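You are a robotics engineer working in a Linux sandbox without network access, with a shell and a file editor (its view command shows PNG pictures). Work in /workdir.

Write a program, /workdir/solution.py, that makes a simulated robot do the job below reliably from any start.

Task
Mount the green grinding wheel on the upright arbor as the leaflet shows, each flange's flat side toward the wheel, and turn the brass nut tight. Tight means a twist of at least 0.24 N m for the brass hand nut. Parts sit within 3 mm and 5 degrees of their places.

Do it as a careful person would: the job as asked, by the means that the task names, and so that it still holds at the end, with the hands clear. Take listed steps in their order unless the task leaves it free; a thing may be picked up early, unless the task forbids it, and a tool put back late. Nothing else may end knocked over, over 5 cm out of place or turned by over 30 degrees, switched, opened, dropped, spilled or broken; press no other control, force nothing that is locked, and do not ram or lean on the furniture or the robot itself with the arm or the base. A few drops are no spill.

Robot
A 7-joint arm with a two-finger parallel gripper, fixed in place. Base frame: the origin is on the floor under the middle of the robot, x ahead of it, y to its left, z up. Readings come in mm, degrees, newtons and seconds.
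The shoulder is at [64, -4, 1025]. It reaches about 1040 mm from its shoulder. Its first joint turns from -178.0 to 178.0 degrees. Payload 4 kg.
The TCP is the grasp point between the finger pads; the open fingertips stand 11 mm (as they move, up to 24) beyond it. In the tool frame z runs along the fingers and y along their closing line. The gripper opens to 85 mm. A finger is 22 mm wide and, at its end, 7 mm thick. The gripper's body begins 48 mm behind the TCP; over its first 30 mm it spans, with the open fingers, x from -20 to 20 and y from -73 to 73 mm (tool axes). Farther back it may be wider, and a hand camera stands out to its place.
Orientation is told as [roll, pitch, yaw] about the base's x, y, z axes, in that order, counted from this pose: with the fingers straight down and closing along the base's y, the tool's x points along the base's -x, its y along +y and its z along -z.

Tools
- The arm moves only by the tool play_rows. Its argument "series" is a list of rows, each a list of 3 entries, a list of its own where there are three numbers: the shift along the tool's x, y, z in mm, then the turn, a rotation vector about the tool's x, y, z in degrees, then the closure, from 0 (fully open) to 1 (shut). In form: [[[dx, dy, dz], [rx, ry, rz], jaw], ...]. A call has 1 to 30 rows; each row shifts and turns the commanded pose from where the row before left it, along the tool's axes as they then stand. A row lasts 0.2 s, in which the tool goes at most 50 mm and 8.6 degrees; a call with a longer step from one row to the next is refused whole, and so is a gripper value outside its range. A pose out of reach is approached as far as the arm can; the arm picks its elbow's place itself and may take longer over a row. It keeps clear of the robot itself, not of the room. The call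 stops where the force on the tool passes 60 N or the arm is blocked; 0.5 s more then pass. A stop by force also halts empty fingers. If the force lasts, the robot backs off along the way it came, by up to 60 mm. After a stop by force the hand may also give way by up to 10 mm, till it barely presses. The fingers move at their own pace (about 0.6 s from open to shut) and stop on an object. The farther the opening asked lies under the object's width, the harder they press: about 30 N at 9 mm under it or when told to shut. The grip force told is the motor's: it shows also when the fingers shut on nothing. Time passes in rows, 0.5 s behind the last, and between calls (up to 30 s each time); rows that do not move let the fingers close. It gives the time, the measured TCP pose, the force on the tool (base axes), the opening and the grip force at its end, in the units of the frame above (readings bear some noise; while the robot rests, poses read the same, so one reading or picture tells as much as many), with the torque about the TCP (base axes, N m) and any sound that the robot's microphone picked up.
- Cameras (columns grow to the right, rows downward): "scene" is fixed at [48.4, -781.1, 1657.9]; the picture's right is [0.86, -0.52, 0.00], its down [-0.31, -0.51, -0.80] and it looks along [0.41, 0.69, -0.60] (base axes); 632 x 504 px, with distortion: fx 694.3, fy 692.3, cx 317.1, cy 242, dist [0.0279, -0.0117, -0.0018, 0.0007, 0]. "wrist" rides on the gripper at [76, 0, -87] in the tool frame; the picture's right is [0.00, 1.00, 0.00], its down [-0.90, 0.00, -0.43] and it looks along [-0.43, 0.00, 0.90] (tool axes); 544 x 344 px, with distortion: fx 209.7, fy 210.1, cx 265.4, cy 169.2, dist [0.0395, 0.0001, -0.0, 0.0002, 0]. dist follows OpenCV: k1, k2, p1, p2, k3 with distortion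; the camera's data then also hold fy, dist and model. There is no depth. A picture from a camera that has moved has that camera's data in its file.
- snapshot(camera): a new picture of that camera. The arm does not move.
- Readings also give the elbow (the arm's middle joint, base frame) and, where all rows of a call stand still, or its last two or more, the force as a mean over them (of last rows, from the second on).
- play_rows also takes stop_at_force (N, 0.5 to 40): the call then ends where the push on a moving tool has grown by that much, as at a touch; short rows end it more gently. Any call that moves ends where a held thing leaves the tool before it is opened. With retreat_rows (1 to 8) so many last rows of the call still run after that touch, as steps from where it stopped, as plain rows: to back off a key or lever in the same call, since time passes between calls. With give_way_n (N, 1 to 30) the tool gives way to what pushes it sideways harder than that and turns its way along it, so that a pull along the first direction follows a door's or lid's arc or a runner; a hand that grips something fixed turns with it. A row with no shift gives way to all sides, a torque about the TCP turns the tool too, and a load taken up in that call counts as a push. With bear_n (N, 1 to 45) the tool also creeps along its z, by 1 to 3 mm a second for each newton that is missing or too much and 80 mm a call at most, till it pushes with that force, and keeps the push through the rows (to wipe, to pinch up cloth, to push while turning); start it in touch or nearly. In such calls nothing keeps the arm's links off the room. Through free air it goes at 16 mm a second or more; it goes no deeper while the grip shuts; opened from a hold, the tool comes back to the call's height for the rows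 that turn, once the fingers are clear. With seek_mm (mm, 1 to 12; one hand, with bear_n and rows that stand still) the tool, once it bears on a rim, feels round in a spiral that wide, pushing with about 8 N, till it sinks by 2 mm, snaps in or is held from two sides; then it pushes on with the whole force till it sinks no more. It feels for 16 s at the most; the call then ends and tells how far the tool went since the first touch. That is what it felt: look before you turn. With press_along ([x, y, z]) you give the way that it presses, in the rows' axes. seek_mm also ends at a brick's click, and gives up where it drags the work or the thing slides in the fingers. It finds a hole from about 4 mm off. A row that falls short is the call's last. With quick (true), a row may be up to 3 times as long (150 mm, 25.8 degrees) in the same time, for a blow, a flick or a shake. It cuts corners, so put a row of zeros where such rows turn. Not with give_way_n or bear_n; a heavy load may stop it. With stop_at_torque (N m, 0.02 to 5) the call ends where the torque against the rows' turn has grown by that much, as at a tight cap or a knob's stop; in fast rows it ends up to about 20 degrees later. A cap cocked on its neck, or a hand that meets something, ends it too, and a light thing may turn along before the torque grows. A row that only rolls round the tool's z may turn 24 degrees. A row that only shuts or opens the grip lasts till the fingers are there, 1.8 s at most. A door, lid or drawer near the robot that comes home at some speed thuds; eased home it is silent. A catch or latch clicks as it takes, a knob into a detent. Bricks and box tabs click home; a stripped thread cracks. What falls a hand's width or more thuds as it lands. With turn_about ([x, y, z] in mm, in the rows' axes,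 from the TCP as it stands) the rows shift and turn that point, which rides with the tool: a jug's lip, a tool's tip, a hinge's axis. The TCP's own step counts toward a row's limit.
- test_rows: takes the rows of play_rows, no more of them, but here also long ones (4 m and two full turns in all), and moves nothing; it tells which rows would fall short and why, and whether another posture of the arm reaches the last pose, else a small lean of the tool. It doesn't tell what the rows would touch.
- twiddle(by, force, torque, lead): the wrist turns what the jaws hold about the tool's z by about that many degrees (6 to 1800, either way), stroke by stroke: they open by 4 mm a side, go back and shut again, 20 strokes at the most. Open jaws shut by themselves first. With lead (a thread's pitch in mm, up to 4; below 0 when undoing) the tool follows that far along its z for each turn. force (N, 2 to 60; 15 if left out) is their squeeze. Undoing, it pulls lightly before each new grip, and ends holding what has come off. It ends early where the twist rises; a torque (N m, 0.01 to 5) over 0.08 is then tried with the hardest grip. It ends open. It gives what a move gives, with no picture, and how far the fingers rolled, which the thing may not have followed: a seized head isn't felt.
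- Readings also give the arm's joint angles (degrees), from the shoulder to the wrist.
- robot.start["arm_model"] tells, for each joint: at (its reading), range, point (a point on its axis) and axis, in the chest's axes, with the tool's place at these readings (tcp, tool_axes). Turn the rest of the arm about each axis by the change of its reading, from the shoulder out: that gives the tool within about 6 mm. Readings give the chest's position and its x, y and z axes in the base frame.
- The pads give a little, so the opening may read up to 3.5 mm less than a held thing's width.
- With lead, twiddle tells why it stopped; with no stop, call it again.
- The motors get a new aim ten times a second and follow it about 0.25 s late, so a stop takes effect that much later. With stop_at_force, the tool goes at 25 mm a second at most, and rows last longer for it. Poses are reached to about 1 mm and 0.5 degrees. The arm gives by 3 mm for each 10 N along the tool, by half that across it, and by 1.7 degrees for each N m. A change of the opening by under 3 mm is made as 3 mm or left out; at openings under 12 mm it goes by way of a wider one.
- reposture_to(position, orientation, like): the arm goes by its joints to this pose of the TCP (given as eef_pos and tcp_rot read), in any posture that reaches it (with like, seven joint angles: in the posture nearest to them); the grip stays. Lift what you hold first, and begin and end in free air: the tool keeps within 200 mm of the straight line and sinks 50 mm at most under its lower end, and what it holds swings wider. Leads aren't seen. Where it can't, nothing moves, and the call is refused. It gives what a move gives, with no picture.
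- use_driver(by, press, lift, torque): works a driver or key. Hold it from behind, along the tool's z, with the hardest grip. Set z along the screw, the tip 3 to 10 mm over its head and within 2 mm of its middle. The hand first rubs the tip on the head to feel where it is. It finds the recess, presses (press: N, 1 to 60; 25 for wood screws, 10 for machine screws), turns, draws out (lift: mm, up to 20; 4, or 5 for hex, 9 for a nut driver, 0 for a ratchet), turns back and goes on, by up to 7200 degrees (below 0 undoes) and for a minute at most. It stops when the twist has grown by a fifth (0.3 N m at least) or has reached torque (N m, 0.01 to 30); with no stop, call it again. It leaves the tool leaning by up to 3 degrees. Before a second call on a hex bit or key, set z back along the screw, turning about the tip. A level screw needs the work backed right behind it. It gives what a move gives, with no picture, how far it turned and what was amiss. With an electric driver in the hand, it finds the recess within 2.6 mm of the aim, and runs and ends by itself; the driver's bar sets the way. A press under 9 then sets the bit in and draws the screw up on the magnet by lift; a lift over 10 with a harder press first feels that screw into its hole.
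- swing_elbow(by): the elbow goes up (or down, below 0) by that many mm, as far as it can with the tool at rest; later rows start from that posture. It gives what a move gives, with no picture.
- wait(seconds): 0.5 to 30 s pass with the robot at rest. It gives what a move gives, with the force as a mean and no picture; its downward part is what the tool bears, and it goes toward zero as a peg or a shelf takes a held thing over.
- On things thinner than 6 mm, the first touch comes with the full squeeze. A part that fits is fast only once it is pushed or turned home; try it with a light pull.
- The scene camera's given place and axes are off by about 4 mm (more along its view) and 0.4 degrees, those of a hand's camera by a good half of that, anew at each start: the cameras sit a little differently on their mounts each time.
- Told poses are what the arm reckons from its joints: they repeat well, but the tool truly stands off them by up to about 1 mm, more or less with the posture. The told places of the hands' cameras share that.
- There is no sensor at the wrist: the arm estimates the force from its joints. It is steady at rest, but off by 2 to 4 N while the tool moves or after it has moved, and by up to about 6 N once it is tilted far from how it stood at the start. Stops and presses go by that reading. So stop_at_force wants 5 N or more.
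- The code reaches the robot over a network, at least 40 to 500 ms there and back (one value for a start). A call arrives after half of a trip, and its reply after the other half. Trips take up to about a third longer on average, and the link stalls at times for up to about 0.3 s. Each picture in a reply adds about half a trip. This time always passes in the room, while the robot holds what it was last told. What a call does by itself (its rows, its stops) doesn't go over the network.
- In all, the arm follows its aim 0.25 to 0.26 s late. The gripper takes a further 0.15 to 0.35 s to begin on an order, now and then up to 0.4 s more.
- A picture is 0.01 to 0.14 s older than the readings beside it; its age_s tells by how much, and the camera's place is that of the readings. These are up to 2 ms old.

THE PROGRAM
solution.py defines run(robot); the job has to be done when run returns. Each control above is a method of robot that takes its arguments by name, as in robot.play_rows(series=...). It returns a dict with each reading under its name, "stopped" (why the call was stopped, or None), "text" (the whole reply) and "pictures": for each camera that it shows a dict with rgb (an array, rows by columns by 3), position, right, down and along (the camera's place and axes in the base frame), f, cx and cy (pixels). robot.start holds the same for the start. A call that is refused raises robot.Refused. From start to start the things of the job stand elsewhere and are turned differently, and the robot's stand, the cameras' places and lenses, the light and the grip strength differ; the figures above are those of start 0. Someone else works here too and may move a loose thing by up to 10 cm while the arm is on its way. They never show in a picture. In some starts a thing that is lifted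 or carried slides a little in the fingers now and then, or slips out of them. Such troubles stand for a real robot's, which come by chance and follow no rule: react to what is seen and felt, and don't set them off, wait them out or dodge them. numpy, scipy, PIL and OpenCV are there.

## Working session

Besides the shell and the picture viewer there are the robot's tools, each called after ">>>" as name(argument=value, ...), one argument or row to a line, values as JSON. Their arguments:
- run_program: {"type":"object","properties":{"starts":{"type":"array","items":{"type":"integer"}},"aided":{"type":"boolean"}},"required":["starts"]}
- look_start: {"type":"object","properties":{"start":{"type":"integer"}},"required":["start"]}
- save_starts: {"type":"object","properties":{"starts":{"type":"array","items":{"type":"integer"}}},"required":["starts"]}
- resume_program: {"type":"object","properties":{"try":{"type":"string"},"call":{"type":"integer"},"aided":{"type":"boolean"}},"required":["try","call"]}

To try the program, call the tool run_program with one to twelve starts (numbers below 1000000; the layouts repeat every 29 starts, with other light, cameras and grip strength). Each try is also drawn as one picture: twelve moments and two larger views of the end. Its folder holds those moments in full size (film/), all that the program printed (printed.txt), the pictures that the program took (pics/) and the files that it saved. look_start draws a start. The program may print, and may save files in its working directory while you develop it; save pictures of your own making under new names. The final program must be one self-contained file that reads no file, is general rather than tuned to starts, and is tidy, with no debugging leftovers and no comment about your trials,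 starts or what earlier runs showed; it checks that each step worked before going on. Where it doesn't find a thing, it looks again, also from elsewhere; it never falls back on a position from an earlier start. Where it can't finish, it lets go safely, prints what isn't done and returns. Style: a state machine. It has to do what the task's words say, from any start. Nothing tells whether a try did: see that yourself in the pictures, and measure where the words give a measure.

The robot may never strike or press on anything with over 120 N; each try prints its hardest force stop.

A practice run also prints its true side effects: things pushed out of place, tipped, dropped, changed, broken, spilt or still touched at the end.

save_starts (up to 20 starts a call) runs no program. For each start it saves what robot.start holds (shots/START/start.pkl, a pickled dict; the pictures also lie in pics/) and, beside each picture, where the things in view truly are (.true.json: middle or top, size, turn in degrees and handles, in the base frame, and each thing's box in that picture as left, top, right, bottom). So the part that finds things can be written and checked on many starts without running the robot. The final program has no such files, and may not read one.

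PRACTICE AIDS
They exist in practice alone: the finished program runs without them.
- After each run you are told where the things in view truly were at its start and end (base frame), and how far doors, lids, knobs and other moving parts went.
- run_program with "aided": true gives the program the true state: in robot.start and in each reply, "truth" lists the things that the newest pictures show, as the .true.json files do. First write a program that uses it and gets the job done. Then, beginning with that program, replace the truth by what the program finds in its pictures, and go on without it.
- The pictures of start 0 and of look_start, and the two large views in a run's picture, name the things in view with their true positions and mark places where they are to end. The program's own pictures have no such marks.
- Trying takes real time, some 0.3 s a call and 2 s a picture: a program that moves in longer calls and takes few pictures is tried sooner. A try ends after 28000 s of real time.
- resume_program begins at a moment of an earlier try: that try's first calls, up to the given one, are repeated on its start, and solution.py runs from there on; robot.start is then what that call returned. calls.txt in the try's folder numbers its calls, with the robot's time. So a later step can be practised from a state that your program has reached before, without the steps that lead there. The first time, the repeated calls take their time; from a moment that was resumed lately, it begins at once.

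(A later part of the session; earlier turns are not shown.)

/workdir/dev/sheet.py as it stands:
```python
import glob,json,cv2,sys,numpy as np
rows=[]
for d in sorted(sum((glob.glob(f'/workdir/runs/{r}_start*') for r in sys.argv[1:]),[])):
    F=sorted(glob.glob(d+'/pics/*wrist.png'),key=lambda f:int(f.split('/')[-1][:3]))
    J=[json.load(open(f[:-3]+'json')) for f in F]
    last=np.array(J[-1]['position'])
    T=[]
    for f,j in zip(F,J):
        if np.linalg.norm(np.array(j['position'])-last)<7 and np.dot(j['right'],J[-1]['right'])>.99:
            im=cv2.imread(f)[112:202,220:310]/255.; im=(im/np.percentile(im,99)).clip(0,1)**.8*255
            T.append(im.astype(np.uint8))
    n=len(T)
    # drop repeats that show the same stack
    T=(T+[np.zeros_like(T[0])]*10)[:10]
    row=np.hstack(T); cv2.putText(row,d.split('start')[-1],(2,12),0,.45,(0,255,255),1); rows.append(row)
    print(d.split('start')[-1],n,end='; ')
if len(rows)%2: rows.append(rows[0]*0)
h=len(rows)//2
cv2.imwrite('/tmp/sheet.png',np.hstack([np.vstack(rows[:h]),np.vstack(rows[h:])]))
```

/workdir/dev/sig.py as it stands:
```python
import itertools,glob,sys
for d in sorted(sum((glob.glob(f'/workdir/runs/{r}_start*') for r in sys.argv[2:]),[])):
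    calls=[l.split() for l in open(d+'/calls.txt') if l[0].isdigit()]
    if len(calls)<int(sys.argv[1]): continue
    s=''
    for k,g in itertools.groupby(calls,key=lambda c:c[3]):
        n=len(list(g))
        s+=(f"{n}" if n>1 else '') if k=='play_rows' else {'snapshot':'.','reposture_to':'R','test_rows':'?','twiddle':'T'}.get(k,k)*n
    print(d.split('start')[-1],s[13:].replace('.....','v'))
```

>>> run_program(
  starts=[1025,1026,1027,1028,1029,1030,1031,1032,1033,1034,1035,1036],
)

```text
start 1025: the program ran to its end; ended at 647 s after 200 calls; force stops 0; side effects: none; picture: runs/051_start1025/film.png
truly, at the start (base frame, mm): wheel flange middle [484.0, 186.0, 746.0], turned -85.0 degrees; paper blotter middle [468.0, 63.0, 758.0], turned -75.0 degrees; reducing bush middle [586.0, -187.0, 749.0], turned 15.0 degrees; green grinding wheel middle [452.0, -148.0, 780.0], turned -119.0 degrees; paper blotter middle [492.0, -24.0, 758.0], turned -75.0 degrees; wheel flange middle [597.0, 165.0, 747.0], turned -145.0 degrees; brass hand nut middle [574.0, -70.0, 748.0], turned -98.0 degrees; blotter rest middle [480.0, 19.0, 751.0], turned -75.0 degrees; round wooden prop middle [452.0, -148.0, 755.0], turned -119.0 degrees; orange scrap tray middle [520.0, -325.0, 755.0], turned 0.0 degrees
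truly, at the end (base frame, mm): paper blotter middle [585.0, 30.0, 824.0], turned -96.0 degrees; green grinding wheel middle [585.0, 29.0, 814.0], turned -106.0 degrees; wheel flange middle [585.0, 30.0, 831.0], turned 2.0 degrees; brass hand nut middle [585.0, 30.0, 846.0], turned -103.0 degrees; blotter rest middle [480.0, 19.0, 751.0], turned -75.0 degrees; round wooden prop middle [452.0, -149.0, 755.0], turned -119.0 degrees
The wheel is mounted and the nut is tight.

start 1026: the program ran to its end; ended at 561 s after 194 calls; force stops 0; side effects: none; picture: runs/051_start1026/film.png
truly, at the start (base frame, mm): wheel flange middle [684.0, 332.0, 746.0], turned -61.0 degrees; paper blotter middle [563.0, 222.0, 758.0], turned -87.0 degrees; reducing bush middle [752.0, -49.0, 749.0], turned 172.0 degrees; green grinding wheel middle [641.0, 1.0, 780.0], turned -87.0 degrees; paper blotter middle [568.0, 132.0, 758.0], turned -87.0 degrees; wheel flange middle [643.0, 423.0, 747.0], turned 146.0 degrees; brass hand nut middle [657.0, 131.0, 748.0], turned 124.0 degrees; blotter rest middle [565.0, 177.0, 751.0], turned -87.0 degrees
truly, at the end (base frame, mm): paper blotter middle [735.0, 130.0, 824.0], turned -90.0 degrees; green grinding wheel middle [735.0, 131.0, 814.0], turned -88.0 degrees; wheel flange middle [735.0, 130.0, 831.0], turned 123.0 degrees; brass hand nut middle [735.0, 130.0, 846.0], turned -173.0 degrees; blotter rest middle [565.0, 177.0, 751.0], turned -87.0 degrees; round wooden prop middle [641.0, 1.0, 755.0], turned -87.0 degrees
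The wheel is mounted and the nut is tight.

start 1027: the program ran to its end; ended at 682 s after 220 calls; force stops 0; side effects: none; picture: runs/051_start1027/film.png
truly, at the start (base frame, mm): wheel flange middle [618.0, 363.0, 746.0], turned -103.0 degrees; paper blotter middle [575.0, 198.0, 758.0], turned -105.0 degrees; reducing bush middle [687.0, -33.0, 749.0], turned 60.0 degrees; green grinding wheel middle [577.0, -20.0, 780.0], turned -78.0 degrees; paper blotter middle [552.0, 111.0, 758.0], turned -105.0 degrees; wheel flange middle [661.0, 282.0, 747.0], turned -108.0 degrees; brass hand nut middle [780.0, 24.0, 748.0], turned -66.0 degrees; blotter rest middle [563.0, 154.0, 751.0], turned -105.0 degrees; round wooden prop middle [577.0, -20.0, 755.0], turned -78.0 degrees
truly, at the end (base frame, mm): paper blotter middle [734.0, 130.0, 824.0], turned -98.0 degrees; green grinding wheel middle [735.0, 129.0, 814.0], turned -86.0 degrees; wheel flange middle [735.0, 130.0, 831.0], turned -124.0 degrees; brass hand nut middle [735.0, 130.0, 846.0], turned -114.0 degrees; blotter rest middle [563.0, 154.0, 751.0], turned -105.0 degrees; round wooden prop middle [577.0, -20.0, 755.0], turned -78.0 degrees
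The wheel is mounted and the nut is tight.

start 1028: the program ran to its end; ended at 625 s after 209 calls; force stops 0; side effects: none; picture: runs/051_start1028/film.png
truly, at the start (base frame, mm): wheel flange middle [475.0, 318.0, 746.0], turned -80.0 degrees; paper blotter middle [503.0, 203.0, 758.0], turned -100.0 degrees; reducing bush middle [646.0, 26.0, 749.0], turned -151.0 degrees; green grinding wheel middle [527.0, -20.0, 780.0], turned -91.0 degrees; paper blotter middle [488.0, 115.0, 758.0], turned -100.0 degrees; wheel flange middle [616.0, 287.0, 747.0], turned -152.0 degrees; brass hand nut middle [436.0, -8.0, 748.0], turned 159.0 degrees; round wooden prop middle [527.0, -20.0, 755.0], turned -91.0 degrees; blotter rest middle [495.0, 159.0, 751.0], turned -100.0 degrees; orange scrap tray middle [570.0, -225.0, 755.0], turned 0.0 degrees
truly, at the end (base frame, mm): paper blotter middle [635.0, 130.0, 824.0], turned -97.0 degrees; green grinding wheel middle [636.0, 130.0, 814.0], turned -89.0 degrees; wheel flange middle [635.0, 130.0, 831.0], turned -166.0 degrees; brass hand nut middle [635.0, 130.0, 846.0], turned -39.0 degrees; blotter rest middle [495.0, 159.0, 751.0], turned -100.0 degrees; round wooden prop middle [528.0, -20.0, 755.0], turned -91.0 degrees; arbor leaflet middle [858.0, 76.0, 873.0], turned -89.0 degrees
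The wheel is mounted and the nut is tight.

start 1029: the program ran to its end; ended at 575 s after 192 calls; force stops 0; side effects: none; picture: runs/051_start1029/film.png
truly, at the start (base frame, mm): wheel flange middle [599.0, 314.0, 746.0], turned -74.0 degrees; paper blotter middle [542.0, 71.0, 758.0], turned -114.0 degrees; reducing bush middle [621.0, -35.0, 749.0], turned -98.0 degrees; green grinding wheel middle [681.0, -122.0, 780.0], turned -98.0 degrees; paper blotter middle [506.0, -11.0, 758.0], turned -114.0 degrees; wheel flange middle [628.0, 198.0, 747.0], turned 88.0 degrees; brass hand nut middle [499.0, 275.0, 748.0], turned -67.0 degrees; orange scrap tray middle [620.0, -275.0, 755.0], turned 0.0 degrees; blotter rest middle [524.0, 30.0, 751.0], turned -114.0 degrees; round wooden prop middle [681.0, -122.0, 755.0], turned -98.0 degrees; clamp plate middle [525.0, -425.0, 744.0], turned -90.0 degrees
truly, at the end (base frame, mm): paper blotter middle [685.0, 80.0, 824.0], turned -93.0 degrees; green grinding wheel middle [686.0, 80.0, 814.0], turned -95.0 degrees; wheel flange middle [685.0, 80.0, 831.0], turned 83.0 degrees; brass hand nut middle [685.0, 80.0, 846.0], turned -110.0 degrees; blotter rest middle [524.0, 30.0, 751.0], turned -114.0 degrees; round wooden prop middle [681.0, -122.0, 755.0], turned -98.0 degrees; arbor leaflet middle [903.0, 155.0, 873.0], turned -79.0 degrees
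The wheel is mounted and the nut is tight.

start 1030: the program ran to its end; ended at 608 s after 199 calls; force stops 0; side effects: none; picture: runs/051_start1030/film.png
truly, at the start (base frame, mm): wheel flange middle [525.0, 327.0, 746.0], turned -113.0 degrees; paper blotter middle [443.0, 95.0, 758.0], turned -86.0 degrees; reducing bush middle [432.0, -75.0, 749.0], turned -22.0 degrees; green grinding wheel middle [558.0, -137.0, 780.0], turned -116.0 degrees; paper blotter middle [449.0, 6.0, 758.0], turned -86.0 degrees; wheel flange middle [508.0, 197.0, 747.0], turned -124.0 degrees; brass hand nut middle [677.0, 75.0, 748.0], turned 5.0 degrees; blotter rest middle [446.0, 51.0, 751.0], turned -86.0 degrees
truly, at the end (base frame, mm): paper blotter middle [585.0, 30.0, 824.0], turned -87.0 degrees; green grinding wheel middle [584.0, 29.0, 814.0], turned -111.0 degrees; wheel flange middle [585.0, 30.0, 831.0], turned -136.0 degrees; brass hand nut middle [585.0, 30.0, 846.0], turned 78.0 degrees; blotter rest middle [446.0, 51.0, 751.0], turned -86.0 degrees; round wooden prop middle [558.0, -136.0, 755.0], turned -116.0 degrees
The wheel is mounted and the nut is tight.

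start 1031: the program ran to its end; ended at 728 s after 217 calls; force stops 0; side effects: none; picture: runs/051_start1031/film.png
truly, at the start (base frame, mm): wheel flange middle [594.0, 448.0, 746.0], turned -77.0 degrees; paper blotter middle [524.0, 325.0, 758.0], turned -84.0 degrees; reducing bush middle [546.0, -68.0, 749.0], turned 126.0 degrees; green grinding wheel middle [567.0, 29.0, 780.0], turned -88.0 degrees; paper blotter middle [533.0, 235.0, 758.0], turned -84.0 degrees; wheel flange middle [680.0, 318.0, 747.0], turned -130.0 degrees; brass hand nut middle [470.0, 113.0, 748.0], turned -3.0 degrees; orange scrap tray middle [620.0, -175.0, 755.0], turned 0.0 degrees; round wooden prop middle [567.0, 29.0, 755.0], turned -88.0 degrees; clamp plate middle [525.0, -325.0, 744.0], turned -90.0 degrees
truly, at the end (base frame, mm): paper blotter middle [685.0, 180.0, 824.0], turned -92.0 degrees; green grinding wheel middle [686.0, 179.0, 814.0], turned -75.0 degrees; wheel flange middle [685.0, 180.0, 831.0], turned -147.0 degrees; brass hand nut middle [685.0, 180.0, 846.0], turned -32.0 degrees; blotter rest middle [528.0, 280.0, 751.0], turned -84.0 degrees; round wooden prop middle [567.0, 29.0, 755.0], turned -88.0 degrees; arbor leaflet middle [857.0, 200.0, 873.0], turned -96.0 degrees
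The wheel is mounted and the nut is tight.

start 1032: the program ran to its end; ended at 659 s after 219 calls; force stops 0; side effects: none; picture: runs/051_start1032/film.png
truly, at the start (base frame, mm): wheel flange middle [684.0, 270.0, 746.0], turned -107.0 degrees; paper blotter middle [550.0, 77.0, 758.0], turned -85.0 degrees; reducing bush middle [488.0, -166.0, 749.0], turned 108.0 degrees; green grinding wheel middle [598.0, -122.0, 780.0], turned -90.0 degrees; paper blotter middle [557.0, -13.0, 758.0], turned -85.0 degrees; wheel flange middle [550.0, 242.0, 747.0], turned 5.0 degrees; brass hand nut middle [670.0, -29.0, 748.0], turned 25.0 degrees; round wooden prop middle [598.0, -122.0, 755.0], turned -90.0 degrees; blotter rest middle [554.0, 32.0, 751.0], turned -85.0 degrees; orange scrap tray middle [620.0, -275.0, 755.0], turned 0.0 degrees
truly, at the end (base frame, mm): paper blotter middle [685.0, 80.0, 824.0], turned -91.0 degrees; green grinding wheel middle [686.0, 80.0, 814.0], turned -92.0 degrees; wheel flange middle [685.0, 80.0, 831.0], turned -11.0 degrees; brass hand nut middle [685.0, 80.0, 846.0], turned 19.0 degrees; blotter rest middle [553.0, 32.0, 751.0], turned -85.0 degrees; round wooden prop middle [598.0, -122.0, 755.0], turned -90.0 degrees; arbor leaflet middle [885.0, -17.0, 873.0], turned -83.0 degrees
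The wheel is mounted and the nut is tight.

start 1033: the program ran to its end; ended at 711 s after 224 calls; force stops 0; side effects: none; picture: runs/051_start1033/film.png
truly, at the start (base frame, mm): wheel flange middle [520.0, 454.0, 746.0], turned -77.0 degrees; paper blotter middle [607.0, 324.0, 758.0], turned -103.0 degrees; reducing bush middle [610.0, 146.0, 749.0], turned 159.0 degrees; green grinding wheel middle [596.0, 2.0, 780.0], turned -95.0 degrees; paper blotter middle [586.0, 236.0, 758.0], turned -103.0 degrees; wheel flange middle [676.0, 435.0, 747.0], turned -130.0 degrees; brass hand nut middle [694.0, 74.0, 748.0], turned 169.0 degrees; clamp plate middle [525.0, -275.0, 744.0], turned -90.0 degrees; orange scrap tray middle [620.0, -125.0, 755.0], turned 0.0 degrees; round wooden prop middle [596.0, 2.0, 755.0], turned -95.0 degrees
truly, at the end (base frame, mm): paper blotter middle [685.0, 230.0, 824.0], turned -91.0 degrees; green grinding wheel middle [685.0, 230.0, 814.0], turned 12.0 degrees; wheel flange middle [685.0, 230.0, 831.0], turned -124.0 degrees; brass hand nut middle [685.0, 230.0, 846.0], turned 150.0 degrees; blotter rest middle [596.0, 280.0, 751.0], turned -103.0 degrees; round wooden prop middle [596.0, 2.0, 755.0], turned -95.0 degrees; arbor leaflet middle [912.0, 220.0, 873.0], turned -89.0 degrees
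The wheel is mounted and the nut is tight.

start 1034: the program ran to its end; ended at 643 s after 207 calls; force stops 0; side effects: none; picture: runs/051_start1034/film.png
truly, at the start (base frame, mm): wheel flange middle [610.0, 353.0, 746.0], turned -108.0 degrees; paper blotter middle [624.0, 210.0, 758.0], turned -88.0 degrees; reducing bush middle [618.0, -113.0, 749.0], turned -78.0 degrees; green grinding wheel middle [655.0, -20.0, 780.0], turned -97.0 degrees; paper blotter middle [627.0, 120.0, 758.0], turned -88.0 degrees; wheel flange middle [712.0, 260.0, 747.0], turned 153.0 degrees; brass hand nut middle [507.0, 130.0, 748.0], turned -19.0 degrees
truly, at the end (base frame, mm): paper blotter middle [735.0, 129.0, 824.0], turned -97.0 degrees; green grinding wheel middle [734.0, 130.0, 814.0], turned -99.0 degrees; wheel flange middle [735.0, 130.0, 831.0], turned 143.0 degrees; brass hand nut middle [735.0, 130.0, 846.0], turned -46.0 degrees; blotter rest middle [626.0, 165.0, 751.0], turned -88.0 degrees; round wooden prop middle [655.0, -19.0, 755.0], turned -97.0 degrees; arbor leaflet middle [974.0, 89.0, 873.0], turned -82.0 degrees
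The wheel is mounted and the nut is tight.

start 1035: the program ran to its end; ended at 706 s after 241 calls; force stops 0; side effects: none; picture: runs/051_start1035/film.png
truly, at the start (base frame, mm): wheel flange middle [694.0, 349.0, 746.0], turned -77.0 degrees; paper blotter middle [577.0, 300.0, 758.0], turned -106.0 degrees; reducing bush middle [567.0, -25.0, 749.0], turned -116.0 degrees; green grinding wheel middle [688.0, -61.0, 780.0], turned -115.0 degrees; paper blotter middle [551.0, 214.0, 758.0], turned -106.0 degrees; wheel flange middle [745.0, 271.0, 747.0], turned 74.0 degrees; brass hand nut middle [508.0, -132.0, 748.0], turned 96.0 degrees; orange scrap tray middle [620.0, -225.0, 755.0], turned 0.0 degrees; round wooden prop middle [688.0, -61.0, 755.0], turned -115.0 degrees; clamp plate middle [525.0, -375.0, 744.0], turned -90.0 degrees
truly, at the end (base frame, mm): paper blotter middle [685.0, 130.0, 824.0], turned -94.0 degrees; green grinding wheel middle [686.0, 129.0, 814.0], turned -107.0 degrees; wheel flange middle [685.0, 130.0, 831.0], turned 174.0 degrees; brass hand nut middle [685.0, 130.0, 846.0], turned 90.0 degrees; blotter rest middle [564.0, 257.0, 751.0], turned -106.0 degrees; round wooden prop middle [688.0, -61.0, 755.0], turned -115.0 degrees
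The wheel is mounted and the nut is tight.

start 1036: the program ran to its end; ended at 620 s after 218 calls; force stops 0; side effects: none; picture: runs/051_start1036/film.png
truly, at the start (base frame, mm): wheel flange middle [635.0, 480.0, 746.0], turned -101.0 degrees; paper blotter middle [496.0, 323.0, 758.0], turned -94.0 degrees; reducing bush middle [611.0, -17.0, 749.0], turned 97.0 degrees; green grinding wheel middle [544.0, 7.0, 780.0], turned -83.0 degrees; paper blotter middle [490.0, 233.0, 758.0], turned -94.0 degrees; wheel flange middle [598.0, 329.0, 747.0], turned 70.0 degrees; brass hand nut middle [646.0, 103.0, 748.0], turned 36.0 degrees; blotter rest middle [493.0, 278.0, 751.0], turned -94.0 degrees
truly, at the end (base frame, mm): paper blotter middle [635.0, 230.0, 824.0], turned -94.0 degrees; green grinding wheel middle [636.0, 230.0, 814.0], turned -68.0 degrees; wheel flange middle [635.0, 230.0, 831.0], turned -149.0 degrees; brass hand nut middle [635.0, 230.0, 846.0], turned 16.0 degrees; blotter rest middle [492.0, 278.0, 751.0], turned -94.0 degrees; round wooden prop middle [544.0, 7.0, 755.0], turned -83.0 degrees; arbor leaflet middle [873.0, 297.0, 873.0], turned -70.0 degrees
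The wheel is mounted and the nut is tight.
```

```bash
cd /workdir; python3 dev/sheet.py 051; echo; python3 dev/sig.py 0 051; cmp solution.py runs/051_start1025/solution.py && echo same; grep -n "open(\|pickle\|import \|print(" solution.py; grep -niE "start [0-9]|trial|earlier run|layout|debug|todo" solution.py; sed -n 1,40p solution.py
```

```text
1025 7; 1026 8; 1027 7; 1028 7; 1029 8; 1030 7; 1031 8; 1032 7; 1033 8; 1034 7; 1035 7; 1036 8; 
1025 2..5.8...6.8...5.8.R?..4..8R...6.8...5.8...5.7T2T2T2T23.
1026 2..5.8...6.8...5.8.R?..4..8R...6.8...5.8.2..6.7T2T2T2T15.
1027 2..5.9...8.8...5.9.R?..4..8R...6.8...5.8...5.7T2T2T2T39.
1028 2..5.8...8.8...5.8.R?..4..9R...6.8...5.8...2v..5.7T2T2T2T15.
1029 2..5.8...6.8...5.8.R?..4..8R...6.8...5.8...5.7T2T2T2T15.
1030 2..5.8...8.8...5.8.R?..4..8R...6.8...5.8.2..6.7T2T2T2T19.
1031 2..5.8...8.8...5.8.R?..4..8R...6.8...5.8...5.7T2T2T2T39.
1032 2..5.8...8.8...5.8.R?..4..8R...8.8...5.8...5.7T2T2T2T39.
1033 2..5.8.2..15.8...5.8.R?..5..8R...8.8...5.8...5.7T2T2T2T35.
1034 2..5.8...8.8...5.8.R?..4..8R...8.8...5.8...5.7T2T2T2T27.
1035 2..2v..5..12...8.8...5.8.R?..4..8R...6.8.2..6.8...5.7T2T2T2T39.
1036 2..4v....5.8...8.8...5.8.R?..4..8R...6.8...5.8...5.7T2T2T2T19.
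same
13:import itertools
14:import math
15:from dataclasses import dataclass, replace
16:from typing import NamedTuple
18:import cv2
19:import numpy as np
20:from scipy import ndimage
21:from scipy.spatial.transform import Rotation
1654:        print("The wheel is mounted and the nut is tight.")
1682:            print("The hand could not be drawn back.")
1684:        print(f"Stopped: {reason}. Not mounted: {', '.join(kind.name for kind in LEAFLET_ORDER[mounted:])}."
343:        def misses(trial):
344:            return np.concatenate([((view.pixels(curves(trial, view)[0][use]) - found) * normal).sum(1)
"""Mounts the grinding wheel on the arbor in the leaflet's order and tightens the nut.

Everything is found by fitting the parts' outlines to pictures. The state machine (class Job) runs

    find_arbor > measure_arbor > choose, and from there for each part
        grasp > carry > align > insert > release > inspect          flanges, blotters and bush
        pinch_wheel > carry_wheel > lower_wheel > leave_wheel > inspect                    wheel
        grasp > carry > align > insert > screw > tighten > release > inspect > finish        nut

A step that fails leads to survey, after_slip or turn_up, and is then tried again.
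Lengths are in mm, angles in degrees, forces in N and twists in N m.
"""
import itertools
import math
from dataclasses import dataclass, replace
from typing import NamedTuple

import cv2
import numpy as np
from scipy import ndimage
from scipy.spatial.transform import Rotation


# ---------------------------------------------------------------- the kit


@dataclass(frozen=True, eq=False)
class Kind:
    name: str
    radius: float
    height: float
    hole: tuple            # circles that show in pictures, as (radius, height): the hole's upper edge,
    rim: tuple             # the side's upper edge
    heel: tuple            # and the side's lower edge
    tint: tuple            # see tint_of, against the grey of the bench
    seats: tuple = (0.0,)  # heights over the bench at which it may lie
    boss: tuple = ()       # the outer edge of the nut's boss

    @property
    def opening(self):
```

View /tmp/sheet.png

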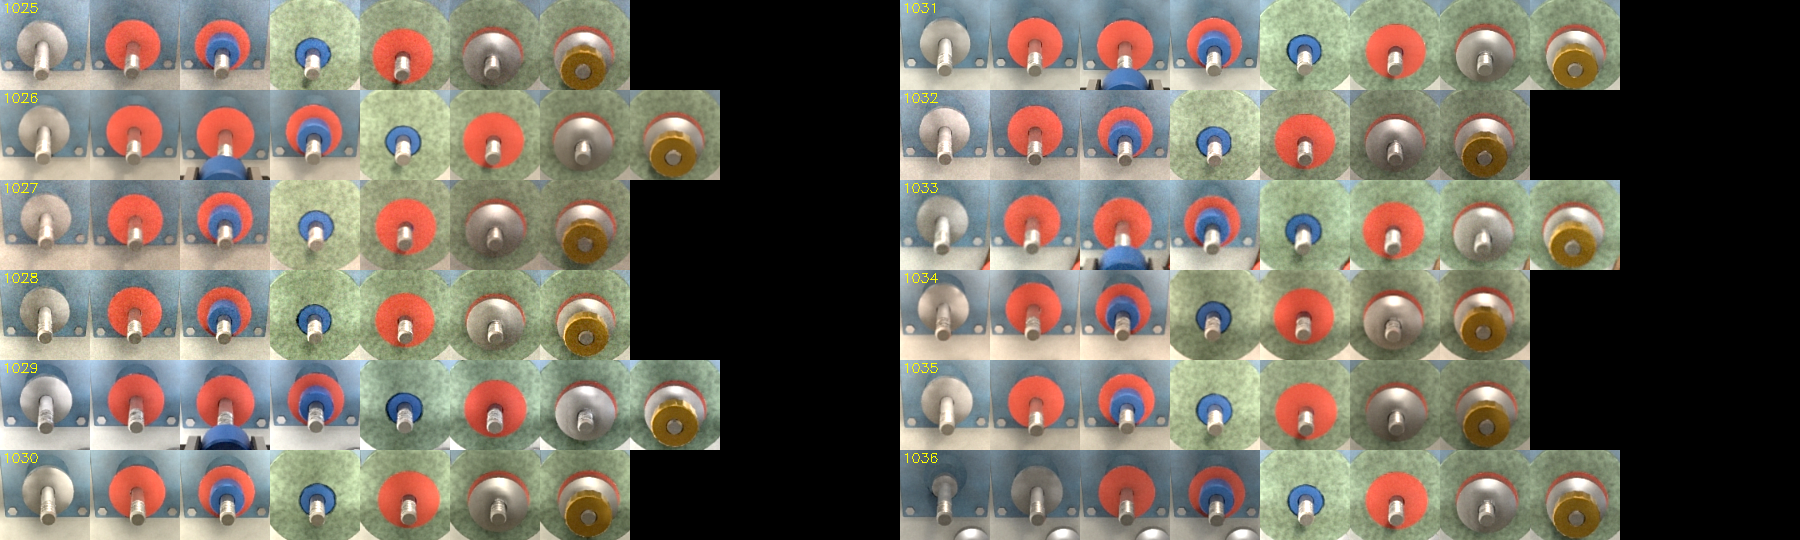

